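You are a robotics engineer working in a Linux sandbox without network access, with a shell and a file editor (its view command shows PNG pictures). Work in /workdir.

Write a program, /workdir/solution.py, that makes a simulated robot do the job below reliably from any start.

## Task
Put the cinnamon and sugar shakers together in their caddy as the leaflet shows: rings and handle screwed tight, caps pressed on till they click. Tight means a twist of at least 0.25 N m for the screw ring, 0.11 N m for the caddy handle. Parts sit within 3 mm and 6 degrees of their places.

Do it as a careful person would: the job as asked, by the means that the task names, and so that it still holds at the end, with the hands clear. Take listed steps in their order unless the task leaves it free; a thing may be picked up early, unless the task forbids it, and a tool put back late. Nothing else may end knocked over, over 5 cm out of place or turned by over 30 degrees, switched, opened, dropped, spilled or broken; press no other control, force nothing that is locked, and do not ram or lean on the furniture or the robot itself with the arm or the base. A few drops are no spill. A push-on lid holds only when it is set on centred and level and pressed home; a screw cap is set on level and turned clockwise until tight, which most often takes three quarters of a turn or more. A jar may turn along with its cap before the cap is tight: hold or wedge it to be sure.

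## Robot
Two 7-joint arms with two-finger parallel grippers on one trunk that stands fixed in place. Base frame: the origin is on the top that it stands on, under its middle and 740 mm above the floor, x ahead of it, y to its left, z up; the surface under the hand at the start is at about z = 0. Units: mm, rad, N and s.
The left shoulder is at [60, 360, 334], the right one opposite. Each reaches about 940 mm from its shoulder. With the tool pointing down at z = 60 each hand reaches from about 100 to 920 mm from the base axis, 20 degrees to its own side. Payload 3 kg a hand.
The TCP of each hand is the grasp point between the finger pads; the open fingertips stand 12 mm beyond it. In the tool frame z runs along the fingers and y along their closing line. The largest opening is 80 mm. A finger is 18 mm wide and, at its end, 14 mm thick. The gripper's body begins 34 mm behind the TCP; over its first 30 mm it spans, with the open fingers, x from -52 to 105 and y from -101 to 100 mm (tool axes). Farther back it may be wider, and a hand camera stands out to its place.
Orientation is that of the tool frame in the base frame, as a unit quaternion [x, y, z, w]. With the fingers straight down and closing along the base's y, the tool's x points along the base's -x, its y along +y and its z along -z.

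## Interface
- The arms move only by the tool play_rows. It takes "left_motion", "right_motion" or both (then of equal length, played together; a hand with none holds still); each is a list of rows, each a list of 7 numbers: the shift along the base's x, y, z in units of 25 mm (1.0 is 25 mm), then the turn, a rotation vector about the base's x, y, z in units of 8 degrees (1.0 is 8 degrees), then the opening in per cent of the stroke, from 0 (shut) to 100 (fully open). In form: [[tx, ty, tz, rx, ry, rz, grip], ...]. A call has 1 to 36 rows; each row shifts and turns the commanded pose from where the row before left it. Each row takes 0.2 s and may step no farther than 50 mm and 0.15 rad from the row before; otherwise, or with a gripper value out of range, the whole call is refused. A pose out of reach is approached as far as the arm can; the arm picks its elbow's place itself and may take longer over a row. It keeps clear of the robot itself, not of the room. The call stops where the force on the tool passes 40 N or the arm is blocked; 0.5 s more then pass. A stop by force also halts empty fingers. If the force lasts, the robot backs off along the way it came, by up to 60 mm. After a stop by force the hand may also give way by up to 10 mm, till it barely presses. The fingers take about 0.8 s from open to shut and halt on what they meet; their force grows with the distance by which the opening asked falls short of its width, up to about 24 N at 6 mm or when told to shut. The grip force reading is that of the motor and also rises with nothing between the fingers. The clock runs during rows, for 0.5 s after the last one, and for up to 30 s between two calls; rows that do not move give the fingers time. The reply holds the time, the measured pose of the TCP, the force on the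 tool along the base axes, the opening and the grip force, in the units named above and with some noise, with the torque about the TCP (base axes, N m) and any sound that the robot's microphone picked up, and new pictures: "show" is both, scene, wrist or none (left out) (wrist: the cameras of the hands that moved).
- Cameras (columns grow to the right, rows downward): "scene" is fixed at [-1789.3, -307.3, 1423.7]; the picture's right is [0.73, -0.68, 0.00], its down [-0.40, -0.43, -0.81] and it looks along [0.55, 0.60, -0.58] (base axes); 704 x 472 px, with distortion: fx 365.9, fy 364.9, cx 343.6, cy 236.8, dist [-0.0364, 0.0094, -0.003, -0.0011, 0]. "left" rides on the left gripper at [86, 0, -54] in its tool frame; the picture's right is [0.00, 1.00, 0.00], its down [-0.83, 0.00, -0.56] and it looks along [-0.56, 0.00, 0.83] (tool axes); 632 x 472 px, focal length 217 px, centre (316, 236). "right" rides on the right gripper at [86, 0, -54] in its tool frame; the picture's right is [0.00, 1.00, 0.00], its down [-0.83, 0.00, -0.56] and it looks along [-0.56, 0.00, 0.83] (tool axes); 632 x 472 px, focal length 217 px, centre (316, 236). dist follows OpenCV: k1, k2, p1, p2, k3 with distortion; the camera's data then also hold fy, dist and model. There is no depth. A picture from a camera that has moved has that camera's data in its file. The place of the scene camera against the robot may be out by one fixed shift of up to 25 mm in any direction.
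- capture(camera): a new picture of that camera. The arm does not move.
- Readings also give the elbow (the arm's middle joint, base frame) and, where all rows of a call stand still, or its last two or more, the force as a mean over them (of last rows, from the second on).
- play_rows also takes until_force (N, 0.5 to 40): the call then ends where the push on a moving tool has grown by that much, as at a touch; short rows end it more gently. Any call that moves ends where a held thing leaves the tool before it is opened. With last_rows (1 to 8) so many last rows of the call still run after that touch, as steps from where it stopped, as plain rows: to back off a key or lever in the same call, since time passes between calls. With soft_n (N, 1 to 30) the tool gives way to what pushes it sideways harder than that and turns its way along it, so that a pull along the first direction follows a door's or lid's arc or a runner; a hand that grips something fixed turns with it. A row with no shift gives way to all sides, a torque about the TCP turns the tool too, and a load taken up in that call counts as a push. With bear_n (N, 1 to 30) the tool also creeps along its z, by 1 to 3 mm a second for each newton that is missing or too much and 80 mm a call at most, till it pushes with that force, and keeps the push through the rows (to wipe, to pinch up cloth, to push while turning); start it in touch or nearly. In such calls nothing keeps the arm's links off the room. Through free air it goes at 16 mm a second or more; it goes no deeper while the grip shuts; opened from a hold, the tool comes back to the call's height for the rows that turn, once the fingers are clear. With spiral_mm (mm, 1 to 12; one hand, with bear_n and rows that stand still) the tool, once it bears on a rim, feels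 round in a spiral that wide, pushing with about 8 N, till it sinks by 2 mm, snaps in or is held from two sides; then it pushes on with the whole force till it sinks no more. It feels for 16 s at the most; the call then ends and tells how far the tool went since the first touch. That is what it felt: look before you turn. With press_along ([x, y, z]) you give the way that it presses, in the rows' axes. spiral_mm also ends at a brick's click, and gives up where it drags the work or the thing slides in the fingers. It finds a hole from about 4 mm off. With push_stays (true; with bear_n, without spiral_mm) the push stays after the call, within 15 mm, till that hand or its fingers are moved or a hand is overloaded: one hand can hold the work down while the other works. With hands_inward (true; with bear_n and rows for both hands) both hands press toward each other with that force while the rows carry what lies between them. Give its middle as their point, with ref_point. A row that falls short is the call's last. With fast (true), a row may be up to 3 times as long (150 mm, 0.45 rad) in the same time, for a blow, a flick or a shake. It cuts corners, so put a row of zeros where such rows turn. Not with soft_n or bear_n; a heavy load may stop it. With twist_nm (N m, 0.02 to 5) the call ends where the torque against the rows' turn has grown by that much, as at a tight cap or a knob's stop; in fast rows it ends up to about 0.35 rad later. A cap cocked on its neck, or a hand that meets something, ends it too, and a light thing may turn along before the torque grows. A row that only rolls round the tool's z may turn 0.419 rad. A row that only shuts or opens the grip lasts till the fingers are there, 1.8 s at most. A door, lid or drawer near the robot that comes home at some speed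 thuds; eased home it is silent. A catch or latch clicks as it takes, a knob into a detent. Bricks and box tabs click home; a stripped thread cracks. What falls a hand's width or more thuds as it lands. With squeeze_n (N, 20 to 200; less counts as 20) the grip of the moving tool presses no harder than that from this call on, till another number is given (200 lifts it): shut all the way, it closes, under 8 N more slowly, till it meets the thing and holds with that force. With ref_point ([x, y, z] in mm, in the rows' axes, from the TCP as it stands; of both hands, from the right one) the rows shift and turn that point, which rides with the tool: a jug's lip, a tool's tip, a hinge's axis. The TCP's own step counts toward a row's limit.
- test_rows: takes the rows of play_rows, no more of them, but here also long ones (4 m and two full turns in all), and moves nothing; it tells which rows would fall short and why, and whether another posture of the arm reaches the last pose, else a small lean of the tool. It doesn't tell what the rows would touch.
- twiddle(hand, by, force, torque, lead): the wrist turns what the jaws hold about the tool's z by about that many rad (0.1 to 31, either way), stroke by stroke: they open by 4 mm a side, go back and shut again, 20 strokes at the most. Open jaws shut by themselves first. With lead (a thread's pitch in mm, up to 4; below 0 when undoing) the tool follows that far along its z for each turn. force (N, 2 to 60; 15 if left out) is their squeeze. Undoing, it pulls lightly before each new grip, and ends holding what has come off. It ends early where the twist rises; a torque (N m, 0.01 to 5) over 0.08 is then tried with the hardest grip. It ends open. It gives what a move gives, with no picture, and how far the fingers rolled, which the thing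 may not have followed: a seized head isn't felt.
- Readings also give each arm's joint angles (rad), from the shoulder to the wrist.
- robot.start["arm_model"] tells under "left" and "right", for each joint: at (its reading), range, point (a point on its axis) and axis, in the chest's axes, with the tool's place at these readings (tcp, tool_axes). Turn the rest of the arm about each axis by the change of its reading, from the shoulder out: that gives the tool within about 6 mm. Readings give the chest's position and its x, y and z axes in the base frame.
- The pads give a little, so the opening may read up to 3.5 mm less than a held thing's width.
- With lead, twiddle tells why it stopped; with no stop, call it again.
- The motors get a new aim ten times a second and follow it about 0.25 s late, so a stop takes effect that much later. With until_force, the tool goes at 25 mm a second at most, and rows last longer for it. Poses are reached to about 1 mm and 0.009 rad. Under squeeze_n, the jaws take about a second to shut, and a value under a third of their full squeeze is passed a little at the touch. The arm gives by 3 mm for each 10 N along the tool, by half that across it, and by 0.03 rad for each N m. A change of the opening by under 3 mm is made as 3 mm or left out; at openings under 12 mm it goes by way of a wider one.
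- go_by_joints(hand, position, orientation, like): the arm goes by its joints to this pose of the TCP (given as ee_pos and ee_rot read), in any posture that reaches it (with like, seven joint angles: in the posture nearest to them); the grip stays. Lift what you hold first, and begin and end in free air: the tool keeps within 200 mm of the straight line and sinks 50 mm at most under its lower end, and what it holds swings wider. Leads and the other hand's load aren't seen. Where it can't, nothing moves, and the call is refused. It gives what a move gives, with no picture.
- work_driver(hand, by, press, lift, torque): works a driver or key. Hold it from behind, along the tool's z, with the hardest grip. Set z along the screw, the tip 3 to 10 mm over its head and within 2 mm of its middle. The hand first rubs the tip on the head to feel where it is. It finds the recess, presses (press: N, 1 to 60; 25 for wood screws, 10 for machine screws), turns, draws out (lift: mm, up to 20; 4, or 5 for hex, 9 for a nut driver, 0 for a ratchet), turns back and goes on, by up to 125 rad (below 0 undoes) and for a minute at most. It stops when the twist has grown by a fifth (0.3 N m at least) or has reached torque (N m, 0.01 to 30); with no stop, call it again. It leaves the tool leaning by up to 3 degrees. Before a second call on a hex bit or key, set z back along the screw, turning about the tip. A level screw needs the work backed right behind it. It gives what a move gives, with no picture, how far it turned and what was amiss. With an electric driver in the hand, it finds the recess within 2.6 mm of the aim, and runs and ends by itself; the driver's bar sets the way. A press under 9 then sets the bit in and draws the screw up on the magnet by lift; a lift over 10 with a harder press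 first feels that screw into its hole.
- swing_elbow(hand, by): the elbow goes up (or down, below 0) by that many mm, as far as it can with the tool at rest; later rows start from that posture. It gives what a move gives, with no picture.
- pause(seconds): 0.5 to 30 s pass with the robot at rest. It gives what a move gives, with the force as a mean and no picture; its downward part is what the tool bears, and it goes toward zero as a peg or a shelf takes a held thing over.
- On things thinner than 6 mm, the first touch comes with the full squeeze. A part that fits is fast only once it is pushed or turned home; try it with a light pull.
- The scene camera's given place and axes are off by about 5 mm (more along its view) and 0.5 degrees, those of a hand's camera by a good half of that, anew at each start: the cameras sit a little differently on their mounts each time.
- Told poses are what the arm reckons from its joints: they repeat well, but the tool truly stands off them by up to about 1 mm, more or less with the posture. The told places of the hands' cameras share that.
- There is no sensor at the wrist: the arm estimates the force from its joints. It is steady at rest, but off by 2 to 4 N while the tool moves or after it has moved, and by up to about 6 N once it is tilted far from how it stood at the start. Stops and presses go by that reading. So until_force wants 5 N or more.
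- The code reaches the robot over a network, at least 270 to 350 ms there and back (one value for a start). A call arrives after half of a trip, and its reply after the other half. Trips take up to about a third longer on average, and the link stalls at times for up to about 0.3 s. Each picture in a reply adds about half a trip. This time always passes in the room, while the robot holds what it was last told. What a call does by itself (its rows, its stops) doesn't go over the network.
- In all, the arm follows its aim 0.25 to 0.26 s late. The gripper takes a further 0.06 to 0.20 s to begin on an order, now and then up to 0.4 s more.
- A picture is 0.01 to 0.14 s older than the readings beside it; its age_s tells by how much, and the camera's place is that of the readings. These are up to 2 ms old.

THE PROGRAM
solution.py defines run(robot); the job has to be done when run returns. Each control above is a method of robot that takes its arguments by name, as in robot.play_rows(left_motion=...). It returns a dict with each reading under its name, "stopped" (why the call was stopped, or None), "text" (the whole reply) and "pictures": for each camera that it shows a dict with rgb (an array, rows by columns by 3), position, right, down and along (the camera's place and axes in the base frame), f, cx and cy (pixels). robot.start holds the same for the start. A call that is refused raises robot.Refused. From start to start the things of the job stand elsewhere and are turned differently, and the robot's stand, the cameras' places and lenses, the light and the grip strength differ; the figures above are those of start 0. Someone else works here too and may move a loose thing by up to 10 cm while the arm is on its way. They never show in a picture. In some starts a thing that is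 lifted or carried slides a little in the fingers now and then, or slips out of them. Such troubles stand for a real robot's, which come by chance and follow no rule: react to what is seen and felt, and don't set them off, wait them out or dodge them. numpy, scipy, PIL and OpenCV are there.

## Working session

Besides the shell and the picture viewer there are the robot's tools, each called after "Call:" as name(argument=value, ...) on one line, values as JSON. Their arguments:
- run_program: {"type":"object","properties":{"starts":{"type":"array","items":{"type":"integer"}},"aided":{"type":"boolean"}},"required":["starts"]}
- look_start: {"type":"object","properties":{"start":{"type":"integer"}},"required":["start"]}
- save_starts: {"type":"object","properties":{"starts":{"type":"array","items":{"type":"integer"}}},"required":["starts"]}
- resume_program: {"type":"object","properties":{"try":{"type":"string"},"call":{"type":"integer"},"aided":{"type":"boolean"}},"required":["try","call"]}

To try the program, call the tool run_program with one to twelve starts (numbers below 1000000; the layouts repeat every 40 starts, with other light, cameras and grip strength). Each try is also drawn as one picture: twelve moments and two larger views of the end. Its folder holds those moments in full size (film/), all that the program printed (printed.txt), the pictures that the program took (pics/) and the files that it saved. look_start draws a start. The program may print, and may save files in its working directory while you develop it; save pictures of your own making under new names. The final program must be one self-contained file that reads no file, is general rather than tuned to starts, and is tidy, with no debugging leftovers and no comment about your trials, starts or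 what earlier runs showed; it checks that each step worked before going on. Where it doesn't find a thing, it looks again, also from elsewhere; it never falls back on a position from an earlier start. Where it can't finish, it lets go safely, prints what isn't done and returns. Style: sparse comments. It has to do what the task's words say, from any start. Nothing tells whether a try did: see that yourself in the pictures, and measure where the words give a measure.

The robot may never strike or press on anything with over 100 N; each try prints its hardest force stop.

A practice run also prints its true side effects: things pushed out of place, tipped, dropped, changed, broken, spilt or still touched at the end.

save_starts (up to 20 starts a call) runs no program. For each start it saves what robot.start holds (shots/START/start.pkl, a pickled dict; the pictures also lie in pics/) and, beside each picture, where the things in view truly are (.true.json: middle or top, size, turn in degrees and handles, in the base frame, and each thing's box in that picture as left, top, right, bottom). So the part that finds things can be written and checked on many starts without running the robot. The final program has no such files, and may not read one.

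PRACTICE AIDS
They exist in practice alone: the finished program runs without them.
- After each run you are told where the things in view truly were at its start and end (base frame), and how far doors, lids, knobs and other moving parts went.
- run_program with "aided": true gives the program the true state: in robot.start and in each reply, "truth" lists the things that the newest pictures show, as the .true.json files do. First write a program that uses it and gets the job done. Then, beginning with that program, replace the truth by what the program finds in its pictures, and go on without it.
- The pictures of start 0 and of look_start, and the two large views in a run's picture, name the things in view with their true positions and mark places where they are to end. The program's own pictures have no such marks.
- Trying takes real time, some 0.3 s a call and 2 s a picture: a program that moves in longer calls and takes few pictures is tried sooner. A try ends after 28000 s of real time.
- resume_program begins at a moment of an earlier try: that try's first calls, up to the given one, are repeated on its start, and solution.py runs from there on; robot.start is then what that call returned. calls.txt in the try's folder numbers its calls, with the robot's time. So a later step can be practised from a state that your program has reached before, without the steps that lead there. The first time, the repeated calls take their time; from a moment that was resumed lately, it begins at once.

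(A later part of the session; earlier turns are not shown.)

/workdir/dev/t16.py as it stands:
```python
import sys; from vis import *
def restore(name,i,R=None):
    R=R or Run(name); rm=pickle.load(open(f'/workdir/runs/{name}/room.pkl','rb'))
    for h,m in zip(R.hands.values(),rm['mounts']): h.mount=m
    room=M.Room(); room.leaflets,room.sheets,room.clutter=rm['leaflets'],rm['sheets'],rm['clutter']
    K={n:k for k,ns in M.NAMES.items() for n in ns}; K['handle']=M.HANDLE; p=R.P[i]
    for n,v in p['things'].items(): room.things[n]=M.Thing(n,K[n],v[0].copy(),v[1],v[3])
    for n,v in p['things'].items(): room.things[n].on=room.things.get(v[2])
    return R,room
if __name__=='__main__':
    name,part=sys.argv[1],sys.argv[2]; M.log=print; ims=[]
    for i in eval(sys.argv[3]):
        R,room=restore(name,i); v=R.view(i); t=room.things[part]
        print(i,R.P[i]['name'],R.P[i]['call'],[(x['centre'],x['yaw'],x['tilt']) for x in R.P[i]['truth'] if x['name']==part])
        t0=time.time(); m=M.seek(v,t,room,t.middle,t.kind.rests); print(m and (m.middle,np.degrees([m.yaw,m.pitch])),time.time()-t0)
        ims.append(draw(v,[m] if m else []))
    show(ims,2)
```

```bash
cd /workdir && sed -n 150,480p src/d_plan.py
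```

```text
        poses = poses[np.minimum(self.room.gap(points, skip), points[..., 2] + 14).min(1) > self.margin]
        if not len(poses):
            return []
        q, ok = arm.solve(poses)
        poses, q = poses[ok], q[ok]
        if not len(q):
            return []
        away = moved(poses, 70 * UP) if from_above else backed(poses, 70.)
        q_away, ok = arm.solve(away, q, steps=14)
        room = np.minimum(self.clearance(hand, poses, q, opening, skip),
                          self.clearance(hand, away, q_away, opening, skip))
        slack = np.minimum(q - arm.low, arm.high - q)
        cost = (np.maximum(0, 18 - room) ** 2 / 30 + 8 * np.maximum(0, .5 - slack).sum(1) + 2 * np.maximum(0, 1.2 - slack[:, 6])
                + 6 * np.maximum(0, 1.2 - q[:, 3]) + np.abs(q[:, 2]) + .5 * np.abs(q[:, 4]))
        found = [Stance(hand, *row) for row in zip(poses, q, cost)]
        return [s for s, good in zip(found, ok & (room > self.margin)) if good]

    def is_clear(self, stance, goals, opening, margin=0., skip=(), other=None, load=None):
        """Whether the arm, in a posture like the stance's, can pass the goals; the margin holds between the ends."""
        hand, poses = stance.hand, np.vstack([goals[0], spaced(goals, 22., .2)])
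        q, ok = hand.arm.solve(poses, stance.guess(poses), steps=25)
        if not ok.all():
            return False
        room = self.clearance(hand, poses, q, opening, skip, other)
        if load is not None:
            room = np.minimum(room, self.room.gap(placed(load, poses), skip).min(1))
        from_ends = np.minimum(*[norm(poses[:, :3] - end[:3], axis=1) for end in (goals[0], goals[-1])])
        return (room > np.maximum(self.margin / 2, np.minimum(margin, from_ends / 9))).all()

    def ascent(self, stance, pose, skip=(), other=None):
        """A free place high over the pose, from which the arm may go by its joints."""
        for share in (1, .3) if pose[4] else (1,):
            for top in raised(stance.hand, pose * [1, 1, 1, 1, share], headroom(pose)):
                if self.is_clear(stance, [pose, top], 72., self.margin, skip, other):
                    return top
        return None

    def hops(self, hand, pose, q):
        """Clear ways to the pose by the joints, as poses with their joint angles, the most direct first."""
        arm = hand.arm
        for shares, height in [([], 0), *product(([.5], [0, .5], [0, .5, 1]), (400, 520))]:
            start, end = np.array([[arm.bearing(hand.pose), hand.q[6]], [arm.bearing(pose), q[6]]])
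            vias = [np.r_[arm.base + 390 * heading(bearing) + height * UP, bearing - arm.sense * wrist, 0]
                    for bearing, wrist in start + np.outer(shares, end - start)]
            angles = [hand.q, *(arm.solve(via[None])[0][0] for via in vias), q]
            path = np.vstack([np.linspace(*leg, 12) for leg in zip(angles, angles[1:])])
            tcp, tool, _, _ = arm.forward(path)
            gaps = np.minimum(self.room.gap(hand_points(80.)[::2] @ tool.swapaxes(1, 2) + tcp[:, None]).min(1),
                              (self.room.gap(arm.balls(path)) - Arm.RADII)[:, Arm.LOWER].min(1))
            if gaps.min() > min(35, gaps[0] - 4, gaps[-1] - 4) and (shares or abs(end - start)[0] < rad(75)):
                yield zip([*vias, pose], angles[1:])

    def skims(self, start, goal, part, load):
        """Ways from start to goal that rise only as far as things in the way demand, the lowest first."""
        body = np.vstack([load, hand_points(part.kind.width)[::2]])
        count = int(np.clip(max(norm((goal - start)[:3]) / 25, norm((goal - start)[3:]) / .2), 4, 28))
        shares, lifts = np.linspace(0, 1, count), np.arange(0, 240, 12.)
        across = heading(np.arctan2(*(goal - start)[1::-1]) + np.pi / 2)
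        ways = []
        for bulge in (0, 45, -45, 100, -100):
            way = moved(np.linspace(start, goal, count), np.outer(bulge * np.sin(np.pi * shares), across))
            way[:, 2] = min(start[2], goal[2])
            points = placed(body, way)[:, None] + lifts[:, None, None] * UP
            from_ends = np.minimum(*[norm((way - end)[:, :2], axis=1) for end in (start, goal)])
            blocked = (np.minimum(self.room.gap(points, [part]), points[..., 2]).min(2)
                       < np.clip(from_ends / 8, self.margin / 2 + 2, 15)[:, None])
            floor = way[:, 2] + np.where(blocked, lifts + 12, 0).max(1)
            floor[[0, -1]] = np.maximum(floor[[0, -1]], [start[2], goal[2]])
            apart = norm(way[:, None, :2] - way[:, :2], axis=-1)
            way[:, 2] = (floor - 1.2 * np.maximum(0, apart - 1.2 * np.diag(apart, 1).mean())).max(1)
            drop = placed(load, way)[..., 2].min(1)
            ways.append(((drop + 15 + part.kind.sag).mean() * (np.diag(apart, 1).sum() + 1), way))
        return [way for _, way in sorted(ways, key=first_item)]

    @staticmethod
    def arcs(hand, start, goal):
        """Ways from start to goal round the arm's base, ever higher."""
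        arm = hand.arm
        for height in np.arange(start[2] + 20, 380, 40):
            for first, last in zip(raised(hand, start, height), raised(hand, goal, height)):
                way = np.linspace(first, last, 9)
                reach = np.linspace(*[norm((pose[:3] - arm.base)[:2]) for pose in (first, last)], 9)
                way[:, :2] = (arm.base + reach[:, None]
                              * heading(np.linspace(arm.bearing(first), arm.bearing(last), 9)))[:, :2]
                way[1:, 2] = np.maximum(first[2], last[2] - np.maximum(0, norm((way - last)[1:, :2], axis=1) - 90))
                yield way

    def carry(self, take, start, goal, end, load):
        """The lowest free way from start to goal with the load in hand; it goes on to the end."""
        part, points = load.part, load.points()
        for way in chain(self.skims(start, goal, part, points), self.arcs(take.hand, start, goal)):
            if self.is_clear(take, [start, *way, goal, end], part.kind.width, 12, [part], load=points):
                return [start, *way, goal]
        return None

    def route(self, take, put, part, goal):
        """The way from one stance to a place near the other, from which the camera sees both part and seat."""
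        load = Load.of(part, take.pose)
        skin = np.split(load.points(), 2)[0]
        if not goal.on and self.room.gap(placed(skin, put.pose), [part]).min() < 8:
            return None
        landed = load.landed(put.pose)
        if landed.pitch and not self.without([part]).can_right(landed):
            return None
        height = part.kind.entry + 30 if goal.on else part.lift
        for rise, back in ((0, 40), (0, 0), (25, 40), (75, 40), (75, 0))[3 * (part.kind is HANDLE):]:
            above = moved(put.pose, (height + rise) * UP)
            hover = moved(above, back * bool(goal.on) * heading(put.pose[3]))
            if self.is_clear(put, [hover, above], part.kind.width, 8, [part], load=load.points()):
                return self.carry(take, moved(take.pose, part.lift * UP), hover, above, load)
        return None

    def can_right(self, part):
        """Whether a hand can come to a fallen part and stand it up on the spot."""
        return any(self.ascent(take, backed(take.pose, 70.)) is not None
                   for _, take, _ in islice(self.transfers(part, part.righted(part.middle)), 4))

    def tower(self, thing):
        """The thing and the round parts under it."""
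        return [t for t in self.room.things.values() if t.kind.stack and (t is thing or thing.rests_on(t))]

    @staticmethod
    def grip_point(part, tilt):
        """Where the jaws take the part: on its axis, with the pads clear of the table, a flange or a knob."""
        kind, tips = part.kind, 2 + 12 * np.cos(tilt) + 9 * abs(np.sin(tilt))
        height = max(kind.grip, tips + 7.5 * (kind is SIEVE)) + 4 * (kind is JAR and tilt > rad(20))
        height -= 3.5 * (kind is HANDLE) * (1 if part.lying else min(1, abs(tilt) / rad(40)))
        point = part.pos + part.axis * (min(22, kind.height) if part.pitch > rad(150) else height)
        return np.r_[point[:2], max(point[2], tips)]

    def takes(self, hand, part, tilt, way_round):
        """Stances that grip the part, across it if it is long or lies on its side."""
        point, yaws, short = self.grip_point(part, tilt), None, self.short * np.sign(tilt)
        if part.kind is CADDY:
            yaws, short = part.yaw + rad([90, 270]), 0.
        elif part.lying:
            point, yaws, short = point + self.short * UP, part.yaw + rad([90 + 90 * way_round]), 0.
        return self.stances(hand, point, [tilt], jaw_widths(part)[1], [part, *self.tower(part)], yaws=yaws, short=short)

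    def puts(self, take, part, goal, way_round):
        """Stances that set the part down as the goal shows it, once it is taken so."""
        tilt = take.pose[4] + way_round * (part.pitch - goal.pitch)
        short, _, z, _, _ = Load.of(part, take.pose).pose(goal.pos * UP, 0., tilt)
        return self.stances(take.hand, np.r_[goal.pos[:2], z], [tilt], jaw_widths(part)[1],
                            [part, *(self.tower(goal.on) if goal.on else ())], short=short,
                            yaws=goal.yaw + rad([90, 270]) if part.kind is CADDY else None)

    def transfers(self, part, goal):
        """Pairs of stances that take the part and set it down at the goal, the better ones of each sort first."""
        waiting, tilts = [], self.tilts if part.pitch == goal.pitch else RIGHTING_TILTS
        for tilt in tilts:
            for hand, way_round in product(self.hands, (1, -1) if part.pitch else (1,)):
                takes = self.takes(hand, part, tilt, way_round)
                puts = takes and self.puts(takes[0], part, goal, way_round)
                pairs = []
                for take in takes:
                    options = [(take.cost + put.cost + 9 * abs(tilt) + .5 * abs(put.q[6] - take.q[6]), take, put)
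                               for put in puts if part.kind is not CADDY
                               or abs(np.sin(put.pose[3] - take.pose[3] - goal.yaw + part.yaw)) < .1]
                    pairs += sorted(options, key=first_item)[:1]
                pairs.sort(key=first_item)
                waiting += [(cost + rank, take, put) for rank, (cost, take, put) in enumerate(pairs[:6])]
            waiting.sort(key=first_item)
            while waiting and (tilt == tilts[-1] or waiting[0][0] < 9 * abs(tilt) + 3):
                yield waiting.pop(0)

    def escapes(self, part):
        """Shifts by which the part can slide on the table, those that end where it is easy to take first."""
        rest, skin = self.without([part]), part.pos + part.outline()
        least, options = min(1., rest.room.gap(skin).min() - 1), []
        for turn, length in product(range(0, 360, 90 if part.lying else 30), (30, 65)):
            shift = length * heading(part.yaw + rad(turn))
            if rest.room.gap(skin + np.linspace(0, shift, 6)[:, None]).min() > least:
                there = replace(part, pos=part.pos + shift)
                easy = any(rest.takes(hand, there, tilt, way_round)
                           for tilt, hand, way_round in product(rad([0, 30]), self.hands, (1, -1)))
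                options.append((norm(there.middle - MIDDLE) - 2 * rest.room.gap(there.middle) - 500 * easy, shift))
        return [shift for _, shift in sorted(options, key=first_item)]

    def nips(self, hand, part, opening):
        """Stances that only just get hold of a standing part."""
        if part.kind is CADDY:
            walls = part.pos + np.mgrid[-1:2:2, -1:2:2, 1:2].reshape(3, -1).T * [WELL_OFFSET, 32, CADDY.grip] @ part.frame.T
            return [stance for wall in walls for stance in self.stances(
                hand, wall, rad([0, 15]), opening, [part], yaws=part.yaw + rad([0, 180]))]
        return [replace(stance, cost=stance.cost + 2 * short) for short in (10, 14, 18) for tilt in rad([30, 45, 60])
                for stance in self.stances(hand, self.grip_point(part, tilt), [tilt], opening, [part], short=short)]

    def pushes(self, hand, part, shift):
        """Stances with the shut fingertips behind a fallen part."""
        ahead, skin = shift / norm(shift), part.pos + part.outline()
        back = (part.middle + ahead * ((skin - part.middle) @ ahead).min()) * [1, 1, 0]
        for share, off in product((.1, .45, .7), (14, 22)):
            point = back - off * ahead + (12 + share * skin[:, 2].max()) * UP
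            yield from self.stances(hand, point, rad([0, 20, -20, 40, 55]), 0., step=rad(20))

    def drags(self, part):
        """Ways to slide a part out of a tight corner: a stance, the pose to go on to, and the opening to come with."""
        opening = 0. if part.lying else 30. if part.kind is CADDY else jaw_widths(part)[1]
        nips = [stance for hand in self.hands for stance in self.nips(hand, part, opening)] if opening else []
        for shift in self.escapes(part)[:8]:
            stances = nips if opening else [stance for hand in self.hands for stance in self.pushes(hand, part, shift)]
            for stance in sorted(stances, key=lambda s: s.cost + s.pose[2] / 10)[::3][:6]:
                end = moved(stance.pose, shift * (1 + 8 * part.lying / norm(shift)) + UP)
                if self.is_clear(stance, [stance.pose, end, backed(end, 70.)], opening, skip=[part]):
                    yield stance, end, opening

    @staticmethod
    def windows(stances, count, step=YAW_STEP):
        """Runs of so many neighbouring stances, each listed clockwise."""
        stances = sorted(stances, key=lambda s: -s.pose[3])
        runs = [stances[i:i + count] for i in range(len(stances) - count + 1)]
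        return [run for run in runs if run[0].pose[3] - run[-1].pose[3] < (count - .5) * step]

    def sweeps(self, ring, tower):
        """Runs of upright stances for turning the ring, the wide and easy ones first."""
        runs = []
        for hand in self.hands:
            stances = self.stances(hand, np.r_[ring.pos[:2], RING.seat + 12], [0], RING.opening, tower)
            runs += [run for count in (5, 7, 9, 11, 13) for run in self.windows(stances, count)]
        runs.sort(key=lambda run: max(s.cost for s in run) + 30 / len(run))
        while runs:
            if self.ascent(runs[0][0], backed(runs[0][0].pose, 70.)) is not None:
                yield runs[0]
            runs = [run for run in runs if run[0] is not runs[0][0]]

    def duets(self, jar, skip):
        """A stance that holds the jar from the side with a run of stances that turn its ring, best first."""
        found, foot, step = [], jar.pos * [1, 1, 0], YAW_STEP / 2
        for holder in self.hands:
            turner = self.other(holder)
            holds = self.stances(holder, foot + UP * HOLD_HEIGHT, rad([83, 76, 68]), 72., skip, step,
                                 short=6., from_above=True)
            turns = holds and self.stances(turner, foot + UP * TURN_HEIGHT, rad([-45, -35, -27, 45, 60]), 68.,
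                                           skip, step)
            for hold in sorted(holds, key=lambda s: s.cost)[:30]:
                facing = [s for s in turns if np.sign(s.pose[4]) * np.cos(s.pose[3] - hold.pose[3]) < -.7]
                if len(facing) < 3:
                    continue
                gaps = self.gap_to_arm(turner, np.array([s.pose for s in facing]), np.array([s.q for s in facing]),
                                       68., hold)
                free = [Stance(turner, s.pose, s.q, s.cost + max(0, 13 - gap) ** 2 / 12)
                        for s, gap in zip(facing, gaps) if gap > 5]
                runs = [run for tilt in {s.pose[4] for s in free}
                        for run in self.windows([s for s in free if s.pose[4] == tilt], 3, step)]
                if runs:
                    run = min(runs, key=lambda run: max(s.cost for s in run))
                    found.append((hold.cost + max(s.cost for s in run), hold, run))
        for cost, hold, run in sorted(found, key=first_item):
            if (self.ascent(hold, moved(hold.pose, 70 * UP)) is not None
                    and self.ascent(run[0], backed(run[0].pose, 70.), skip, hold) is not None):
                yield cost, hold, run

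    def imagine(self, things):
        planner = copy(self)
        planner.room = copy(self.room)
        planner.room.things = {t.name: t for t in things}
        return planner

    def without(self, things):
        return self.imagine(t for t in self.room.things.values() if t not in things)

    def loose(self):
        return [t for t in self.room.things.values() if t.kind.stack and t.kind is not HANDLE and t.on is None]

    def in_way(self, points, but=None):
        return [t for t in self.loose() if t is not but and prism_gap(points, t.prisms()).min() < self.margin + 3]

    def station_cost(self, caddy):
        """How hard both rings would be to tighten with the caddy standing so."""
        things = [caddy] + [t for t in self.room.things.values() if t.kind in (HANDLE, HOLDER)]
        towers = []
        for side in (-1, 1):
            well = caddy.pos + side * WELL_OFFSET * heading(caddy.yaw)
            towers.append([Thing(f"{side} {n}", kind, well + UP * foot)
                           for n, (kind, foot) in enumerate(((JAR, JAR.seat), (SIEVE, SIEVE.seat), (RING, RING_HOME)))])
        planner, worst = self.imagine(things + towers[0] + towers[1]), 0.
        for tower in towers:
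            duets = list(islice(planner.duets(tower[0], tower), 2))
            if len(duets) < 2 or not any(planner.sweeps(tower[2], tower)):
                return np.inf
            worst = max(worst, duets[1][0])
        return worst

    def stations(self, caddy):
        """Places for the caddy that leave both hands room, with the parts that lie in the way."""
        loose = self.loose()
        firm = self.without([caddy, *loose])
        handle = self.room.things["handle"].pos
        trials, ranks = [], []
        for x, y, yaw in np.mgrid[260:430:20, -340:350:20, 0:180:20].reshape(3, -1).T:
            trial = Thing("caddy", CADDY, np.array([x, y, 0.]), rad(yaw))
            rim = trial.pos + trial.outline()
            if firm.room.gap(rim).min() < 25:
                continue
            gaps = prism_gap(np.array([t.pos for t in loose]), trial.prisms())
            in_way = [t for t, gap in zip(loose, gaps) if gap < (58 if t.kind is JAR else 44)]
            trials.append((trial, in_way))
            ranks.append(5 * len(in_way) + max(0, 340 - x) / 20 + abs(y) / 90 + 2 * abs(np.cos(trial.yaw))
                         + max(0, 260 - norm(trial.pos - handle)) / 20
                         + max(0, 90 - prism_gap(rim, self.room.leaflets).min()) / 25)
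        ranks, found = np.array(ranks), []
        places = np.array([[*t.pos[:2], 60 * np.cos(2 * t.yaw), 60 * np.sin(2 * t.yaw)] for t, _ in trials])
        for count in range(70):
            best = ranks.argmin()
            trial, in_way = trials[best]
            cost = self.station_cost(trial) + 3 * len(in_way) + max(0, abs(trial.pos[1]) - 120) / 25
            ranks += np.maximum(0, 1 - norm(places - places[best], axis=1) / 70) * (3 if cost > 30 else 1)
            ranks[best] = np.inf
            if np.isfinite(cost):
                found.append((cost, trial, in_way))
            if found and min(f[0] for f in found) < 7 + count / 5:
                break
        return [f[1:] for f in sorted(found, key=first_item)]

    def free_spots(self, part, avoid):
        """Places on the table where the part can be set aside, away from the points to avoid."""
        feet = np.mgrid[150:520:15., -450:560:15., 0:1].reshape(3, -1).T
        radius = norm((part.pos + part.outline() - part.middle)[:, :2], axis=1).max()
        gap = self.room.gap(feet + UP, [part])
        if len(avoid):
            gap = np.minimum(gap, ball_gap(feet, avoid * [1, 1, 0], 10.))
        easy = np.abs([norm(feet - hand.arm.base, axis=1) - 520 for hand in self.hands])
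        rank = (np.maximum(0, 75 - gap + radius) + np.maximum(0, easy - 170).sum(0) / 8
                + np.maximum(0, 150 - self.room.gap(feet + 140 * UP, [part])) / 6 + norm(feet - part.pos, axis=1) / 30)
        rank[gap < radius + 14] = np.inf
        spots = []
        while len(spots) < 8 and np.isfinite(rank.min()):
            spots.append(feet[rank.argmin()])
            rank[norm(feet - spots[-1], axis=1) < 50] = np.inf
        return spots
```

```bash
cd /workdir && sed -n 135,381p src/a_base.py
```

```text
    @property
    def frame(self):
        cos, sin, up, out = np.cos(self.yaw), np.sin(self.yaw), np.cos(self.pitch), np.sin(self.pitch)
        return np.array([[cos * up, -sin, cos * out], [sin * up, cos, sin * out], [-out, 0, up]])

    @property
    def axis(self):
        return self.frame[:, 2]

    @property
    def middle(self):
        return self.pos + self.axis * self.kind.height / 2

    @property
    def base(self):
        return self if self.on is None else self.on.base

    @property
    def lying(self):
        return bool(0 < self.pitch < np.pi)

    @property
    def lift(self):
        """How far it has to rise before it may move sideways."""
        return 14 + self.kind.sag + (0 if self.on is None else 25 if self.on.kind is HOLDER else self.kind.entry)

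    def laid(self, point, pitch):
        """A copy that rests on the table at that pitch, with its middle over the point."""
        thing = Thing(self.name, self.kind, 0 * UP, self.yaw, pitch)
        thing.pos = np.r_[(point - thing.middle)[:2], -thing.outline()[:, 2].min()]
        return thing

    def righted(self, point):
        """A copy over the point that is as near to upright as one turn of the wrist gets it."""
        return self.laid(point, max(0., self.pitch - RIGHTING))

    def prisms(self):
        """Rows of x, y, yaw, half length, half width, rounding, top, taper."""
        rows, axis = [], self.axis
        up, out = abs(axis[2]), np.hypot(*axis[:2])
        for radius, low, high in self.kind.stack:
            (x, y, z), half = self.pos + axis * (low + high) / 2, (high - low) / 2
            rows.append((x, y, self.yaw, half * out, radius * (1 - up), radius * up, z + half * up + radius * out, 0))
        if self.kind.block:
            rows.append((*self.pos[:2], self.yaw, *self.kind.block[:2], 0, self.kind.block[2], 0))
        if self.kind is CADDY:
            rows.append((*self.pos[:2], 0, 0, 0, 3, STUD_TOP, 0))
        return rows

    def outline(self):
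        """Points on its skin, from its foot, in the base's axes."""
        if self.kind.block:
            return np.mgrid[-1:1:13j, -1:1:7j, 0:1:2j].reshape(3, -1).T * self.kind.block @ self.frame.T
        return np.vstack([circle(radius, z, 12) for radius, low, high in self.kind.stack
                          for z in np.linspace(low, high, int(high - low) // 25 + 2)]) @ self.frame.T

    def edges(self, eye):
        """Points and tangents of its sharp edges and of its contours as seen from the eye, in its own frame."""
        points, tangents = ([part] for part in sharp_edges(self.kind, self.lying))
        x, y, _ = (eye - self.pos) @ self.frame
        for radius, low, high in self.kind.stack:
            if np.hypot(x, y) > 1.5 * radius:
                for side in np.array([-1, 1]) * np.arccos(radius / np.hypot(x, y)):
                    points.append(radius * heading(np.arctan2(y, x) + side) + np.outer(np.arange(low + 3, high - 2, 4), UP))
                    tangents.append(0 * points[-1] + UP)
        points, tangents = np.vstack(points), np.vstack(tangents)
        if self.kind is HANDLE and not self.pitch:
            sharp = (points[:, 2] < 140) | ((points[:, :2] * ([x, y] - points[:, :2])).sum(1) < 0)
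            return points[sharp], tangents[sharp]
        return points, tangents

    def hides(self, points, eye):
        """Which of the points it hides from the eye."""
        start, ray = (points - self.pos) @ self.frame, (eye - points) @ self.frame + 1e-9
        hidden = np.zeros(len(points), bool)
        for radius, low, high in self.kind.stack:
            enter, leave = np.sort((np.array([[low + .3], [high - .3]]) - start[:, 2]) / ray[:, 2], axis=0).clip(0, 1)
            nearest = np.clip(-(start * ray)[:, :2].sum(1) / (ray ** 2)[:, :2].sum(1), enter, leave)
            hidden |= (leave > enter) & (norm((start + nearest[:, None] * ray)[:, :2], axis=1) < radius - .3)
        if self.kind.block:
            high = np.array(self.kind.block) - .3
            enter, leave = np.sort([(high * [-1, -1, 0] - start) / ray, (high - start) / ray], axis=0).clip(0, 1)
            hidden |= leave.min(1) > enter.max(1)
        return hidden

    def rests_on(self, other):
        return self.on is not None and (self.on is other or self.on.rests_on(other))


def prism_gap(points, prisms):
    gap = np.full(points.shape[:-1], np.inf, np.float32)
    px, py, pz = np.moveaxis(points.astype(np.float32), -1, 0)
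    for x, y, yaw, length, width, rounding, top, taper in np.float32(prisms):
        cos, sin = np.cos(yaw), np.sin(yaw)
        u = np.abs((px - x) * cos + (py - y) * sin) - length + taper * np.minimum(pz, top)
        v = np.abs((py - y) * cos - (px - x) * sin) - width
        side = np.hypot(np.maximum(u, 0), np.maximum(v, 0)) + np.minimum(np.maximum(u, v), 0) - rounding
        above = pz - top
        gap = np.minimum(gap, np.hypot(np.maximum(side, 0), np.maximum(above, 0))
                         + np.minimum(np.maximum(side, above), 0))
    return gap


class Room:
    """What the hands have to keep clear of."""
    CORNER, SHAPE, CELL = np.array([-60., -800., 0.]), (360, 900), 2.
    CHART = CORNER + CELL * np.moveaxis(np.indices((*SHAPE, 1))[..., 0], 0, -1)
    CLUTTER_EDGE, CLUTTER_TOP = 14, 42

    def __init__(self):
        self.things = {}
        self.wall = 610.
        self.stand = [(0, 0, 0, 0, 0, 50, 100, 0), (5, 0, 0, 75, 26, 0, 130, 0), (-5, 0, 0, 0, 0, 24, 900, 0)]
        for y in (-360, 360):
            self.stand += [(60, y, 0, 0, 0, 74, 50, 0), (60, y, 0, 0, 0, 62, 390, 0), (-10, y, 0, 80, 95, 0, 70, 0)]
        self.leaflets, self.sheets = [], []
        self.clutter = np.full(self.SHAPE, 1e3)

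    @property
    def fixed(self):
        """The wall ahead, the side wall as near as it may be, the robot's stand and the leaflets."""
        return [(self.wall + 200, 0, 0, 200, 2000, 0, 2000, 0), (0, -1090, 0, 2000, 200, 0, 2000, 0),
                *self.stand, *self.leaflets]

    @classmethod
    def window(cls, point, radius):
        """The part of the chart round a point."""
        middle = ((point - cls.CORNER)[:2] / cls.CELL).clip(0, cls.SHAPE).astype(int)
        return tuple(slice(max(0, at - int(radius / cls.CELL)), at + int(radius / cls.CELL)) for at in middle)

    def add_leaflet(self, foot, yaw):
        x, y, _ = foot + 137 * heading(yaw)
        self.leaflets.append((x, y, yaw, 139, 212, 0, 267, .51))
        corners = np.array([[depth, side, z] for depth, z in ((0, 0), (137, 265), (274, 0)) for side in (-210, 210)])
        self.sheets.append(foot + corners @ spin(UP, yaw).T)

    def mark_clutter(self, bare):
        """Whatever is neither bare table nor known is kept clear of as well, as a heap that is low at its edge."""
        unknown = (bare < .25) & (prism_gap(self.CHART, self.fixed) > 45)
        unknown = cv2.morphologyEx(np.uint8(unknown), cv2.MORPH_OPEN, np.ones((4, 4), np.uint8))
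        outside, inside = (cv2.distanceTransform(part, cv2.DIST_L2, 5) for part in (1 - unknown, unknown))
        self.clutter = self.CELL * (outside - inside)

    def gap(self, points, skip=()):
        """Distance of each point from the nearest obstacle, the table aside."""
        prisms = [row for t in self.things.values() if t not in skip for row in t.prisms()]
        cell = np.clip(((points - self.CORNER)[..., :2] / self.CELL + .5).astype(int), 0, np.array(self.SHAPE) - 1)
        beside = self.clutter[cell[..., 0], cell[..., 1]]
        above = points[..., 2] - np.clip(-beside, self.CLUTTER_EDGE, self.CLUTTER_TOP)
        clutter = np.hypot(np.maximum(beside, 0), np.maximum(above, 0))
        return np.minimum(prism_gap(points, self.fixed + prisms), clutter)


# ---------------------------------------------------------------- the robot's shape

HAND_BOXES = np.array([
    [[-21, -103, -100], [21, 103, -34]], [[-33, -38, -112], [33, 38, -75]],
    [[-55, -17, -82], [-20, 17, -43]], [[75, -14, -80], [109, 14, -47]],
    [[25, -14, -100], [80, 14, -68]], [[-25, -95, -160], [25, 95, -112]]], float)


def finger_points(opening):
    z = np.array([12, 4, -4, -12, -20, -28.])
    outer = np.interp(z, [-25, 0, 12], [30, 16, 14])
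    one = np.vstack([np.c_[x + 0 * z, opening / 2 + share * outer, z] for x in (-9, 9) for share in (0, .5, 1)])
    return np.stack([one, one * [1, -1, 1]])


@lru_cache
def hand_points(opening):
    skin = [finger_points(opening).reshape(-1, 3)]
    for low, high in HAND_BOXES:
        ticks = [np.linspace(a, b, int(np.ceil((b - a) / 19)) + 1) for a, b in zip(low, high)]
        grid = np.stack(np.meshgrid(*ticks), -1).reshape(-1, 3)
        skin.append(grid[((grid == low) | (grid == high)).any(1)])
    return np.vstack(skin)


def placed(points, poses):
    """Points of the tool's frame, in the base's, for each pose."""
    return points @ np.swapaxes(axes(poses), -1, -2) + poses[..., None, :3]


def ball_gap(points, centres, radii):
    return (norm(points[..., :, None, :] - centres[..., None, :, :], axis=-1) - radii).min(-1)


class Arm:
    RADII = np.array([75, 65, 65, 65, 72, 62, 60, 58, 50, 60, 58, 56, 50, 56, 50.])
    UPPER, LOWER = slice(0, 4), slice(4, None)

    def __init__(self, start, side):
        model = start["arm_model"][side]
        chest, origin = np.array(start["chest axes"]).T, np.array(start["chest position"])
        self.at = np.array(model["at"])
        self.low, self.high = np.array(model["range"]).T
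        self.points = np.array(model["point"]) @ chest.T + origin
        self.joints = np.array(model["axis"]) @ chest.T
        self.joints /= norm(self.joints, axis=1, keepdims=True)
        self.tcp = chest @ model["tcp"] + origin
        self.tool = Rotation.from_matrix(chest @ np.array(model["tool_axes"]).T).as_matrix()
        self.base = self.points[0] * [1, 1, 0]
        self.sense = np.sign(self.joints[0, 2])

    def bearing(self, point):
        return np.arctan2(point[..., 1] - self.base[1], point[..., 0] - self.base[0])

    def forward(self, q):
        rot, shift = np.tile(np.eye(3), (len(q), 1, 1)), np.zeros((len(q), 3))
        points, joints = [], []
        for i in range(7):
            points.append(rot @ self.points[i] + shift)
            joints.append(rot @ self.joints[i])
            rot = rot @ spin(self.joints[i], q[:, i] - self.at[i])
            shift = points[-1] - rot @ self.points[i]
        return rot @ self.tcp + shift, rot @ self.tool, np.stack(points, 1), np.stack(joints, 1)

    def solve(self, poses, q=None, steps=45):
        """Joint angles for the poses, and which of them are reached well inside the joints' ranges."""
        want = axes(poses)
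        if q is None:
            bearing = self.bearing(poses[:, :3] - 150 * want[:, :, 2])
            q = np.tile([0, 0, 0, 2.1, 0, 1.1, 0.], (len(poses), 1))
            q[:, 0], q[:, 6] = self.sense * bearing, self.sense * (bearing - poses[:, 3])
        middle, half = (self.low + self.high) / 2, (self.high - self.low) / 2
        for step in range(steps):
            tcp, tool, points, joints = self.forward(q)
            error = np.c_[(poses[:, :3] - tcp) / 400, Rotation.from_matrix(want @ tool.swapaxes(1, 2)).as_rotvec()]
            jac_t = np.concatenate([np.cross(joints, tcp[:, None] - points) / 400, joints], 2)
            jac = jac_t.swapaxes(1, 2)
            ease = (-.25 * ((q - middle) / half) ** 7 * (step < steps - 8))[..., None]
            change = (jac_t @ np.linalg.solve(jac @ jac_t + 1e-3 * np.eye(6), error[..., None] - jac @ ease)
                      + ease)[..., 0]
            q = np.clip(q + change / np.maximum(1, np.abs(change).max(1, keepdims=True) / .4), self.low, self.high)
        inside = np.minimum(q - self.low, self.high - q) > [.15, .1, .15, .05, .15, .15, .3]
        return q, (norm(error, axis=1) < .004) & inside.all(1) & (q[:, 3] > .65)

    def balls(self, q):
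        """Centres of the spheres that wrap the links."""
        tcp, tool, points, joints = self.forward(q)
        shoulder, upper, elbow, wrist = (points[:, i] for i in (1, 2, 3, 5))
        centres = [shoulder + (upper - shoulder) * k for k in (0, .3, .6, .9)]
        centres += [elbow + (wrist - elbow) * k for k in (0, .25, .5, .75)]
        inward = self.sense * joints[:, 5]
        centres += [centres[-1] + 58 * inward, *(wrist + aside * inward for aside in (-18, 30, 78))]
        centres += [tcp - back * tool[:, :, 2] for back in (248, 207, 150)]
        return np.stack(centres, 1)
```

```bash
cd /workdir && sed -n 1,150p src/d_plan.py; ls dev/*.py | tr '\n' ' '; cat dev/t43.py | head -n 40
```

```text
# ---------------------------------------------------------------- planning

YAW_STEP = rad(15)
MIDDLE = np.array([380., 0., 0.])
FINGER_POINTS = finger_points(0).size // 3
HOLD_HEIGHT, TURN_HEIGHT = 60., 96.
RIGHTING_TILTS = rad([0, -12, -22, -26, -28, 45, 48, 55])


def backed(pose, distance):
    """The pose drawn back along the fingers."""
    return moved(pose, -np.asarray(distance, float)[..., None] * axes(pose)[..., 2])


def raised(hand, pose, height):
    """Places at that height to go up to: toward easy reach, straight up, off the other arm, back along the fingers."""
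    rise = max(0., height - pose[2])
    out = (pose[:3] - hand.arm.base) * [1, 1, 0]
    wrist = norm((out - 150 * axes(pose)[:, 2])[:2])
    easier = out / norm(out) * np.clip(np.clip(wrist, 360, 640) - wrist, -rise, rise)
    off = (pose[:3] - hand.arm.base * [1, -1, 1]) * [1, 1, 0]
    shifts = [easier, 0, off / norm(off) * min(rise, 150), heading(pose[3]) * rise * np.tan(np.clip(pose[4], -.8, .8))]
    return [moved(pose, rise * UP + shift) for shift in shifts]


def headroom(pose):
    """The height from which a hand at that tilt may go by its joints."""
    return 335 + 45 * abs(pose[4])


def jaw_widths(part):
    """The opening of the jaws on the part and round it; an upturned sieve offers only its flange."""
    return (48., 65.) if part.kind is SIEVE and part.pitch > rad(150) else (part.kind.width, part.kind.opening)


@dataclass
class Load:
    """A part in the jaws: its foot and its axis in the tool's frame, and how it and the tool stood at the grip."""
    part: Thing
    foot: np.ndarray
    axis: np.ndarray
    origin: Thing
    taken: np.ndarray

    @classmethod
    def of(cls, part, pose):
        tool = axes(pose)
        return cls(part, (part.pos - pose[:3]) @ tool * [1, 0, 1], part.axis @ tool * [1, 0, 1], copy(part), pose.copy())

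    def pose(self, foot, yaw, tilt):
        """The tool's pose at that yaw and tilt which puts the part's foot there."""
        pose = np.r_[foot, yaw, tilt]
        return moved(pose, -axes(pose) @ self.foot)

    def landed(self, pose):
        """The part as it comes to rest on the table, if it is let go with the tool at that pose."""
        x, y, z = axes(pose) @ self.axis
        yaw = np.arctan2(y, x) if self.origin.pitch else self.origin.yaw + pose[3] - self.taken[3]
        pitch = min(rad([0, *self.part.kind.rests]), key=lambda rest: abs(rest - np.arctan2(np.hypot(x, y), z)))
        middle = pose[:3] + axes(pose) @ (self.foot + self.axis * self.part.kind.height / 2)
        return replace(self.part, yaw=yaw).laid(middle, pitch)

    def points(self):
        """Points on the part's skin in the tool's frame, and as many where it would be had it slid down."""
        skin = self.origin.outline()
        return np.vstack([skin, skin - self.part.kind.sag * UP]) @ axes(self.taken) + self.foot


@dataclass
class Stance:
    hand: Hand
    pose: np.ndarray
    q: np.ndarray
    cost: float = 0.

    def guess(self, poses):
        """Joint angles near to those for other poses."""
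        arm, q = self.hand.arm, np.tile(self.q, (len(poses), 1))
        swing = arm.bearing(poses) - arm.bearing(self.pose)
        q[:, 0] += arm.sense * swing
        q[:, 6] += arm.sense * (swing - poses[:, 3] + self.pose[3])
        return q

    def gap(self, points):
        """Distance of each point from this arm and its open hand."""
        local = (points - self.pose[:3]) @ axes(self.pose)
        gap = ball_gap(points, self.hand.arm.balls(self.q[None])[0], Arm.RADII)
        fingers = [[[-9, -52, -8], [9, 52, 12]], [[-9, -66, -34], [9, 66, -8]]]
        for low, high in np.concatenate([HAND_BOXES, fingers]):
            gap = np.minimum(gap, norm(np.maximum(0, np.maximum(low - local, local - high)), axis=-1))
        return gap


class Planner:
    def __init__(self, room, hands):
        self.room, self.hands = room, hands
        self.margin, self.short, self.step, self.tilts = 6., 0., YAW_STEP, rad([0, 15, 30, 45])
        self.parked = {}
        for hand in hands:
            side = np.sign(hand.arm.base[1])
            pose = np.array([430, 772 * side, 420, rad(48) * side, 0])
            self.parked[hand] = Stance(hand, pose, hand.arm.solve(pose[None])[0][0])

    def thorough(self, step=rad(5)):
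        """A planner that searches more finely and goes closer to things."""
        planner = copy(self)
        planner.margin, planner.short, planner.step = 2.5, 5., step
        planner.tilts = rad([0, 8, -12, 15, -22, 22, 30, 38, 45, 60, 75])
        return planner

    def other(self, hand):
        return self.hands[hand is self.hands[0]]

    @staticmethod
    def gap_to_arm(hand, poses, q, opening, other):
        links = other.gap(hand.arm.balls(q)) - Arm.RADII
        return np.minimum(other.gap(placed(hand_points(opening), poses)).min(1), links.min(1))

    @staticmethod
    def gap_to_table(points):
        """The fingers may all but touch the table."""
        return points[..., 2] + np.where(np.arange(points.shape[-2]) < FINGER_POINTS, 14, -2)

    def gap_to_shoulders(self, hand, points):
        """Distance from the space round the arms' bases that the robot keeps a hand out of."""
        bases = [(*h.arm.base[:2], 0, 0, 0, 94, 122, 0) for h in self.hands]
        base = self.other(hand).arm.base
        shoulder = base + np.array([[0, 0, 170], [0, 0, 330], [5, 8, 450], [65, -58, 342]]) * [1, np.sign(base[1]), 1]
        return np.minimum(prism_gap(points, bases), ball_gap(points, shoulder, np.array([92, 110, 112, 90])))

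    def clearance(self, hand, poses, q, opening, skip=(), other=None):
        points, balls = placed(hand_points(opening), poses), hand.arm.balls(q)
        lower = balls[:, Arm.LOWER]
        links = np.min([self.room.gap(lower), self.gap_to_shoulders(hand, lower), lower[..., 2]], 0)
        gaps = [self.room.gap(points, skip), self.gap_to_shoulders(hand, points), self.gap_to_table(points),
                links - Arm.RADII[Arm.LOWER], ball_gap(points, balls[:, Arm.UPPER], Arm.RADII[Arm.UPPER])]
        room = np.hstack(gaps).min(1)
        return np.minimum(room, self.gap_to_arm(hand, poses, q, opening, other)) if other else room

    def stances(self, hand, point, tilts, opening, skip=(), step=None, yaws=None, short=0., from_above=False):
        """The ways in which the hand can stand at the point (or short of it, on the side away from its camera) and come there."""
        arm, bearing = hand.arm, hand.arm.bearing(point)
        wrist = np.arange(rad(-225), rad(135), step or self.step) if yaws is None else \
            wrap(arm.sense * (bearing - yaws) + rad(45)) - rad(45)
        poses = np.array([[*point, bearing - arm.sense * w, tilt] for tilt in tilts for w in wrist])
        poses[:, :3] += short * heading(poses[:, 3])
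        points = placed(hand_points(opening)[::3], poses)
        poses = poses[np.minimum(self.room.gap(points, skip), points[..., 2] + 14).min(1) > self.margin]
dev/aid.py dev/b1.py dev/b10.py dev/b11.py dev/b12.py dev/b13.py dev/b14.py dev/b2.py dev/b3.py dev/b4.py dev/b5.py dev/b6.py dev/b7.py dev/b8.py dev/b9.py dev/bp.py dev/chart.py dev/e1.py dev/e2.py dev/e27.py dev/e28.py dev/e29.py dev/e3.py dev/e30.py dev/e31.py dev/e32.py dev/e33.py dev/e4.py dev/e5.py dev/e50.py dev/e51.py dev/e52.py dev/e53.py dev/ed.py dev/kin0.py dev/layouts.py dev/leaf.py dev/lib0.py dev/load.py dev/logs.py dev/map.py dev/mc.py dev/mc2.py dev/mklay.py dev/mont.py dev/pics.py dev/resume.py dev/t1.py dev/t10.py dev/t11.py dev/t12.py dev/t13.py dev/t14.py dev/t15.py dev/t16.py dev/t17.py dev/t18.py dev/t19.py dev/t2.py dev/t20.py dev/t21.py dev/t22.py dev/t23.py dev/t24.py dev/t25.py dev/t26.py dev/t27.py dev/t28.py dev/t29.py dev/t3.py dev/t30.py dev/t31.py dev/t32.py dev/t33.py dev/t34.py dev/t35.py dev/t36.py dev/t37.py dev/t38.py dev/t39.py dev/t4.py dev/t40.py dev/t41.py dev/t42.py dev/t43.py dev/t44.py dev/t45.py dev/t46.py dev/t5.py dev/t50.py dev/t51.py dev/t52.py dev/t53.py dev/t54.py dev/t55.py dev/t56.py dev/t6.py dev/t7.py dev/t8.py dev/t9.py dev/t_duet.py dev/t_duet2.py dev/t_duet3.py dev/t_map.py dev/t_plan.py dev/t_station.py dev/vis.py dev/x1.py dev/x7.py from mc import *
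from collections import Counter
def cases():
    done=set()
    for d in sorted(glob.glob('/workdir/runs/03[35]_*')+glob.glob('/workdir/runs/04[256]_*'))[::-1]:
        n=os.path.basename(d); s=int(n.split('start')[1])%40
        if not os.path.exists(d+'/room.pkl'): continue
        for p in pickle.load(open(d+'/log.pkl','rb')):
            nm=p['name'][5:]
            if p['name'].startswith('spot') and nm!='handle' and (s,nm) not in done and p['things'][nm][2] is None:
                done.add((s,nm)); yield n,nm,p['things']
def solve(room,P,t):
    J=M.Job.__new__(M.Job); J.planner=P
    if t.kind is M.CADDY:
        B=P.without(P.loose()).thorough()
        if any(B.ascent(s,M.backed(s.pose,70.)) is not None for tl in B.tilts for h in B.hands for s in B.takes(h,t,tl,1)): return 'plain'
    else:
        G=J.goals(t,None,()); G=[G[0][:2]]
        r=plan(P,t,G)
        if r: return 'thorough' if r[1] else 'plain'
        B=P.without([x for x in P.loose() if x is not t])
        if any(B.transfers(t,G[0][0])) and plan(B,t,G): return 'clear'
    T=P.thorough()
    for st,end,op in T.drags(t):
        if T.ascent(st,M.backed(st.pose,70.)) is not None: return 'drag'
if __name__=='__main__':
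    rng=np.random.default_rng(int(sys.argv[1])); C=Counter(); bad=[]; L=list(cases()); t0=time.time()
    while time.time()-t0<float(sys.argv[2]):
        n,nm,things=L[rng.integers(len(L))]; room,P=build(n,things); t=room.things[nm]; p0=t.pos.copy()
        for _ in range(100):
            t.pos=p0+rng.uniform(50,95)*M.heading(rng.uniform(0,6.28))
            if room.gap(t.pos+t.outline(),[t]).min()>6 and t.pos[0]>-30: break
        else: continue
        if any(s.cost<4 for h in P.hands for s in P.takes(h,t,0.,1)): C['easy']+=1; continue
        r=solve(room,P,t); C[r]+=1
        if r in(None,'drag'): print(r,n,nm,t.pos.round(),flush=True)
        if r is None: bad.append((n,nm,things,t.pos))
    print(C); pickle.dump(bad,open(f'mv{sys.argv[1]}.pkl','wb'))
```

```bash
cd /workdir/dev && cat mc.py; echo ------; cat mc2.py; grep -l "tilt 180" ../runs/*/log.txt
```

```text
from t16 import *
import glob
from itertools import product,islice
def states(pat='03[35]_*',what='shaker'):
    for d in sorted(glob.glob('/workdir/runs/'+pat)):
        n=os.path.basename(d)
        if not os.path.exists(d+'/room.pkl') or n=='033_start16': continue
        P=pickle.load(open(d+'/log.pkl','rb')); seen=set()
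        for i,p in enumerate(P):
            if p['name'].startswith('spot') and what in p['name'] and 'caddy' not in p['name'] and p['name'] not in seen:
                seen.add(p['name']); yield n,p['name'][5:],p['things']
def signed(c): return c if c.min()<0 else c-2*cv2.distanceTransform(np.uint8(c==0),cv2.DIST_L2,5)
def build(n,things):
    rm=pickle.load(open(f'/workdir/runs/{n}/room.pkl','rb')); room=M.Room(); room.wall=rm.get('wall') or wall_of(int(n.split('start')[1])%40); room.leaflets,room.sheets,room.clutter=rm['leaflets'],rm['sheets'],signed(rm['clutter'])
    K={n:k for k,ns in M.NAMES.items() for n in ns}; K['handle']=M.HANDLE
    for k,v in things.items(): room.things[k]=M.Thing(k,K[k],v[0].copy(),v[1],v[3])
    for k,v in things.items(): room.things[k].on=room.things.get(v[2])
    st=pickle.load(open(f'/workdir/shots/{int(n.split("start")[1])%40}/start.pkl','rb')); H=[M.Hand(None,x,st) for x in('left','right')]
    return room,M.Planner(room,H)
def scatter(room,t,rng,pitch,sigma=45):
    a,b=t.pos.copy(),room.things['caddy'].pos; t.on=None
    def put(p):
        x=t.laid(p,pitch); t.pos,t.pitch=x.pos,x.pitch; return room.gap(t.pos+t.outline(),[t]).min()>1
    while True:
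        p=a+(b-a)*rng.uniform(0,.8)+np.r_[rng.normal(0,sigma,2),0]; t.yaw=rng.uniform(0,6.28)
        if put(p): break
    if t.kind is M.JAR and rng.random()<.6:
        d=M.heading(t.yaw+np.pi/2)*3
        for _ in range(rng.integers(10,50)):
            if not put(p+d): break
            p=p+d
        put(p)
def plan(P,part,choices):
    for k,goals in enumerate(choices):
      for pl in (P,P.thorough()):
        for goal in goals[:6 if pl is P else 2]:
            for _,take,put in islice(pl.transfers(part,goal),16):
                way=pl.route(take,put,part,goal)
                if way and P.thorough().ascent(take,M.backed(take.pose,70.)) is not None: return k,pl is not P,take,put,goal
if __name__=='__main__':
    from collections import Counter
    rng=np.random.default_rng(int(sys.argv[1])); C=Counter(); J=M.Job.__new__(M.Job); bad=[]
    for n,name,things in states():
        for _ in range(2):
            room,P=build(n,things); t=room.things[name]; scatter(room,t,rng,np.pi/2); J.planner=P
            t0=time.time(); r=plan(P,t,J.goals(t,None,())); C[r and r[:2]]+=1
            if not r or r[0]: print(n,name[:5],t.middle.round(),round(np.degrees(t.yaw)),r and r[:2],round(time.time()-t0),flush=True); bad.append((n,name,things,t.pos,t.yaw,bool(r)))
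    print(C); pickle.dump(bad,open(f'bad{sys.argv[1]}.pkl','wb'))
------
from mc import *
from collections import Counter
def solve(room,P,t,verbose=False):
    J=M.Job.__new__(M.Job); J.planner=P; s=''
    for _ in range(7):
        ch=J.goals(t,None,()) if t.kind is not M.HANDLE else [[J.seat(t,room.things['caddy'])]]
        r=plan(P,t,ch)
        if r:
            k,th,take,put,goal=r
            if goal.pitch<.4: return s+'R'
            s+='m' if goal.pitch==t.pitch else 'h'; t.yaw+=put.pose[3]-take.pose[3]; x=t.laid(goal.pos,np.pi/2 if 1.2<goal.pitch<1.9 and t.kind is not M.SIEVE else goal.pitch); t.pos,t.pitch=x.pos,x.pitch; continue
        bare=P.without([x for x in P.loose() if x is not t]); opts=[]
        for cost,take,put in bare.transfers(t,ch[0][0]):
            pts=M.placed(M.hand_points(M.jaw_widths(t)[1]),np.array([take.pose,put.pose,M.backed(take.pose,40.)])).reshape(-1,3); w=P.in_way(pts,t)
            if w: opts.append((cost+6*len(w),w))
        if opts:
            for x in min(opts,key=M.first_item)[1]: del room.things[x.name]; s+='c'
            continue
        d=next((d for d in P.thorough().drags(t) if P.thorough().ascent(d[0],M.backed(d[0].pose,70.)) is not None),None)
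        if not d: return s+'X'
        sh=(d[1]-d[0].pose)[:3]*[1,1,0]; sh*=1-8*t.lying/M.norm(sh); t.pos=t.pos+sh; s+='p'
        if verbose: print('push',d[0].pose,sh)
    return s+'X'
if __name__=='__main__':
    bad=[]
    for n,name,things,pos,yaw,ok in pickle.load(open(f'bad{sys.argv[1]}.pkl','rb')):
        room,P=build(n,things); t=room.things[name]; t.pos,t.yaw,t.pitch=pos,yaw,np.pi/2; m=t.middle.round(); t0=time.time(); r=solve(room,P,t)
        print(n[4:],m,round(np.degrees(yaw)),r,round(time.time()-t0),flush=True)
../runs/029_start3/log.txt
../runs/040_start3/log.txt
../runs/041_start3/log.txt
../runs/046_start192/log.txt
../runs/059_start220/log.txt
```

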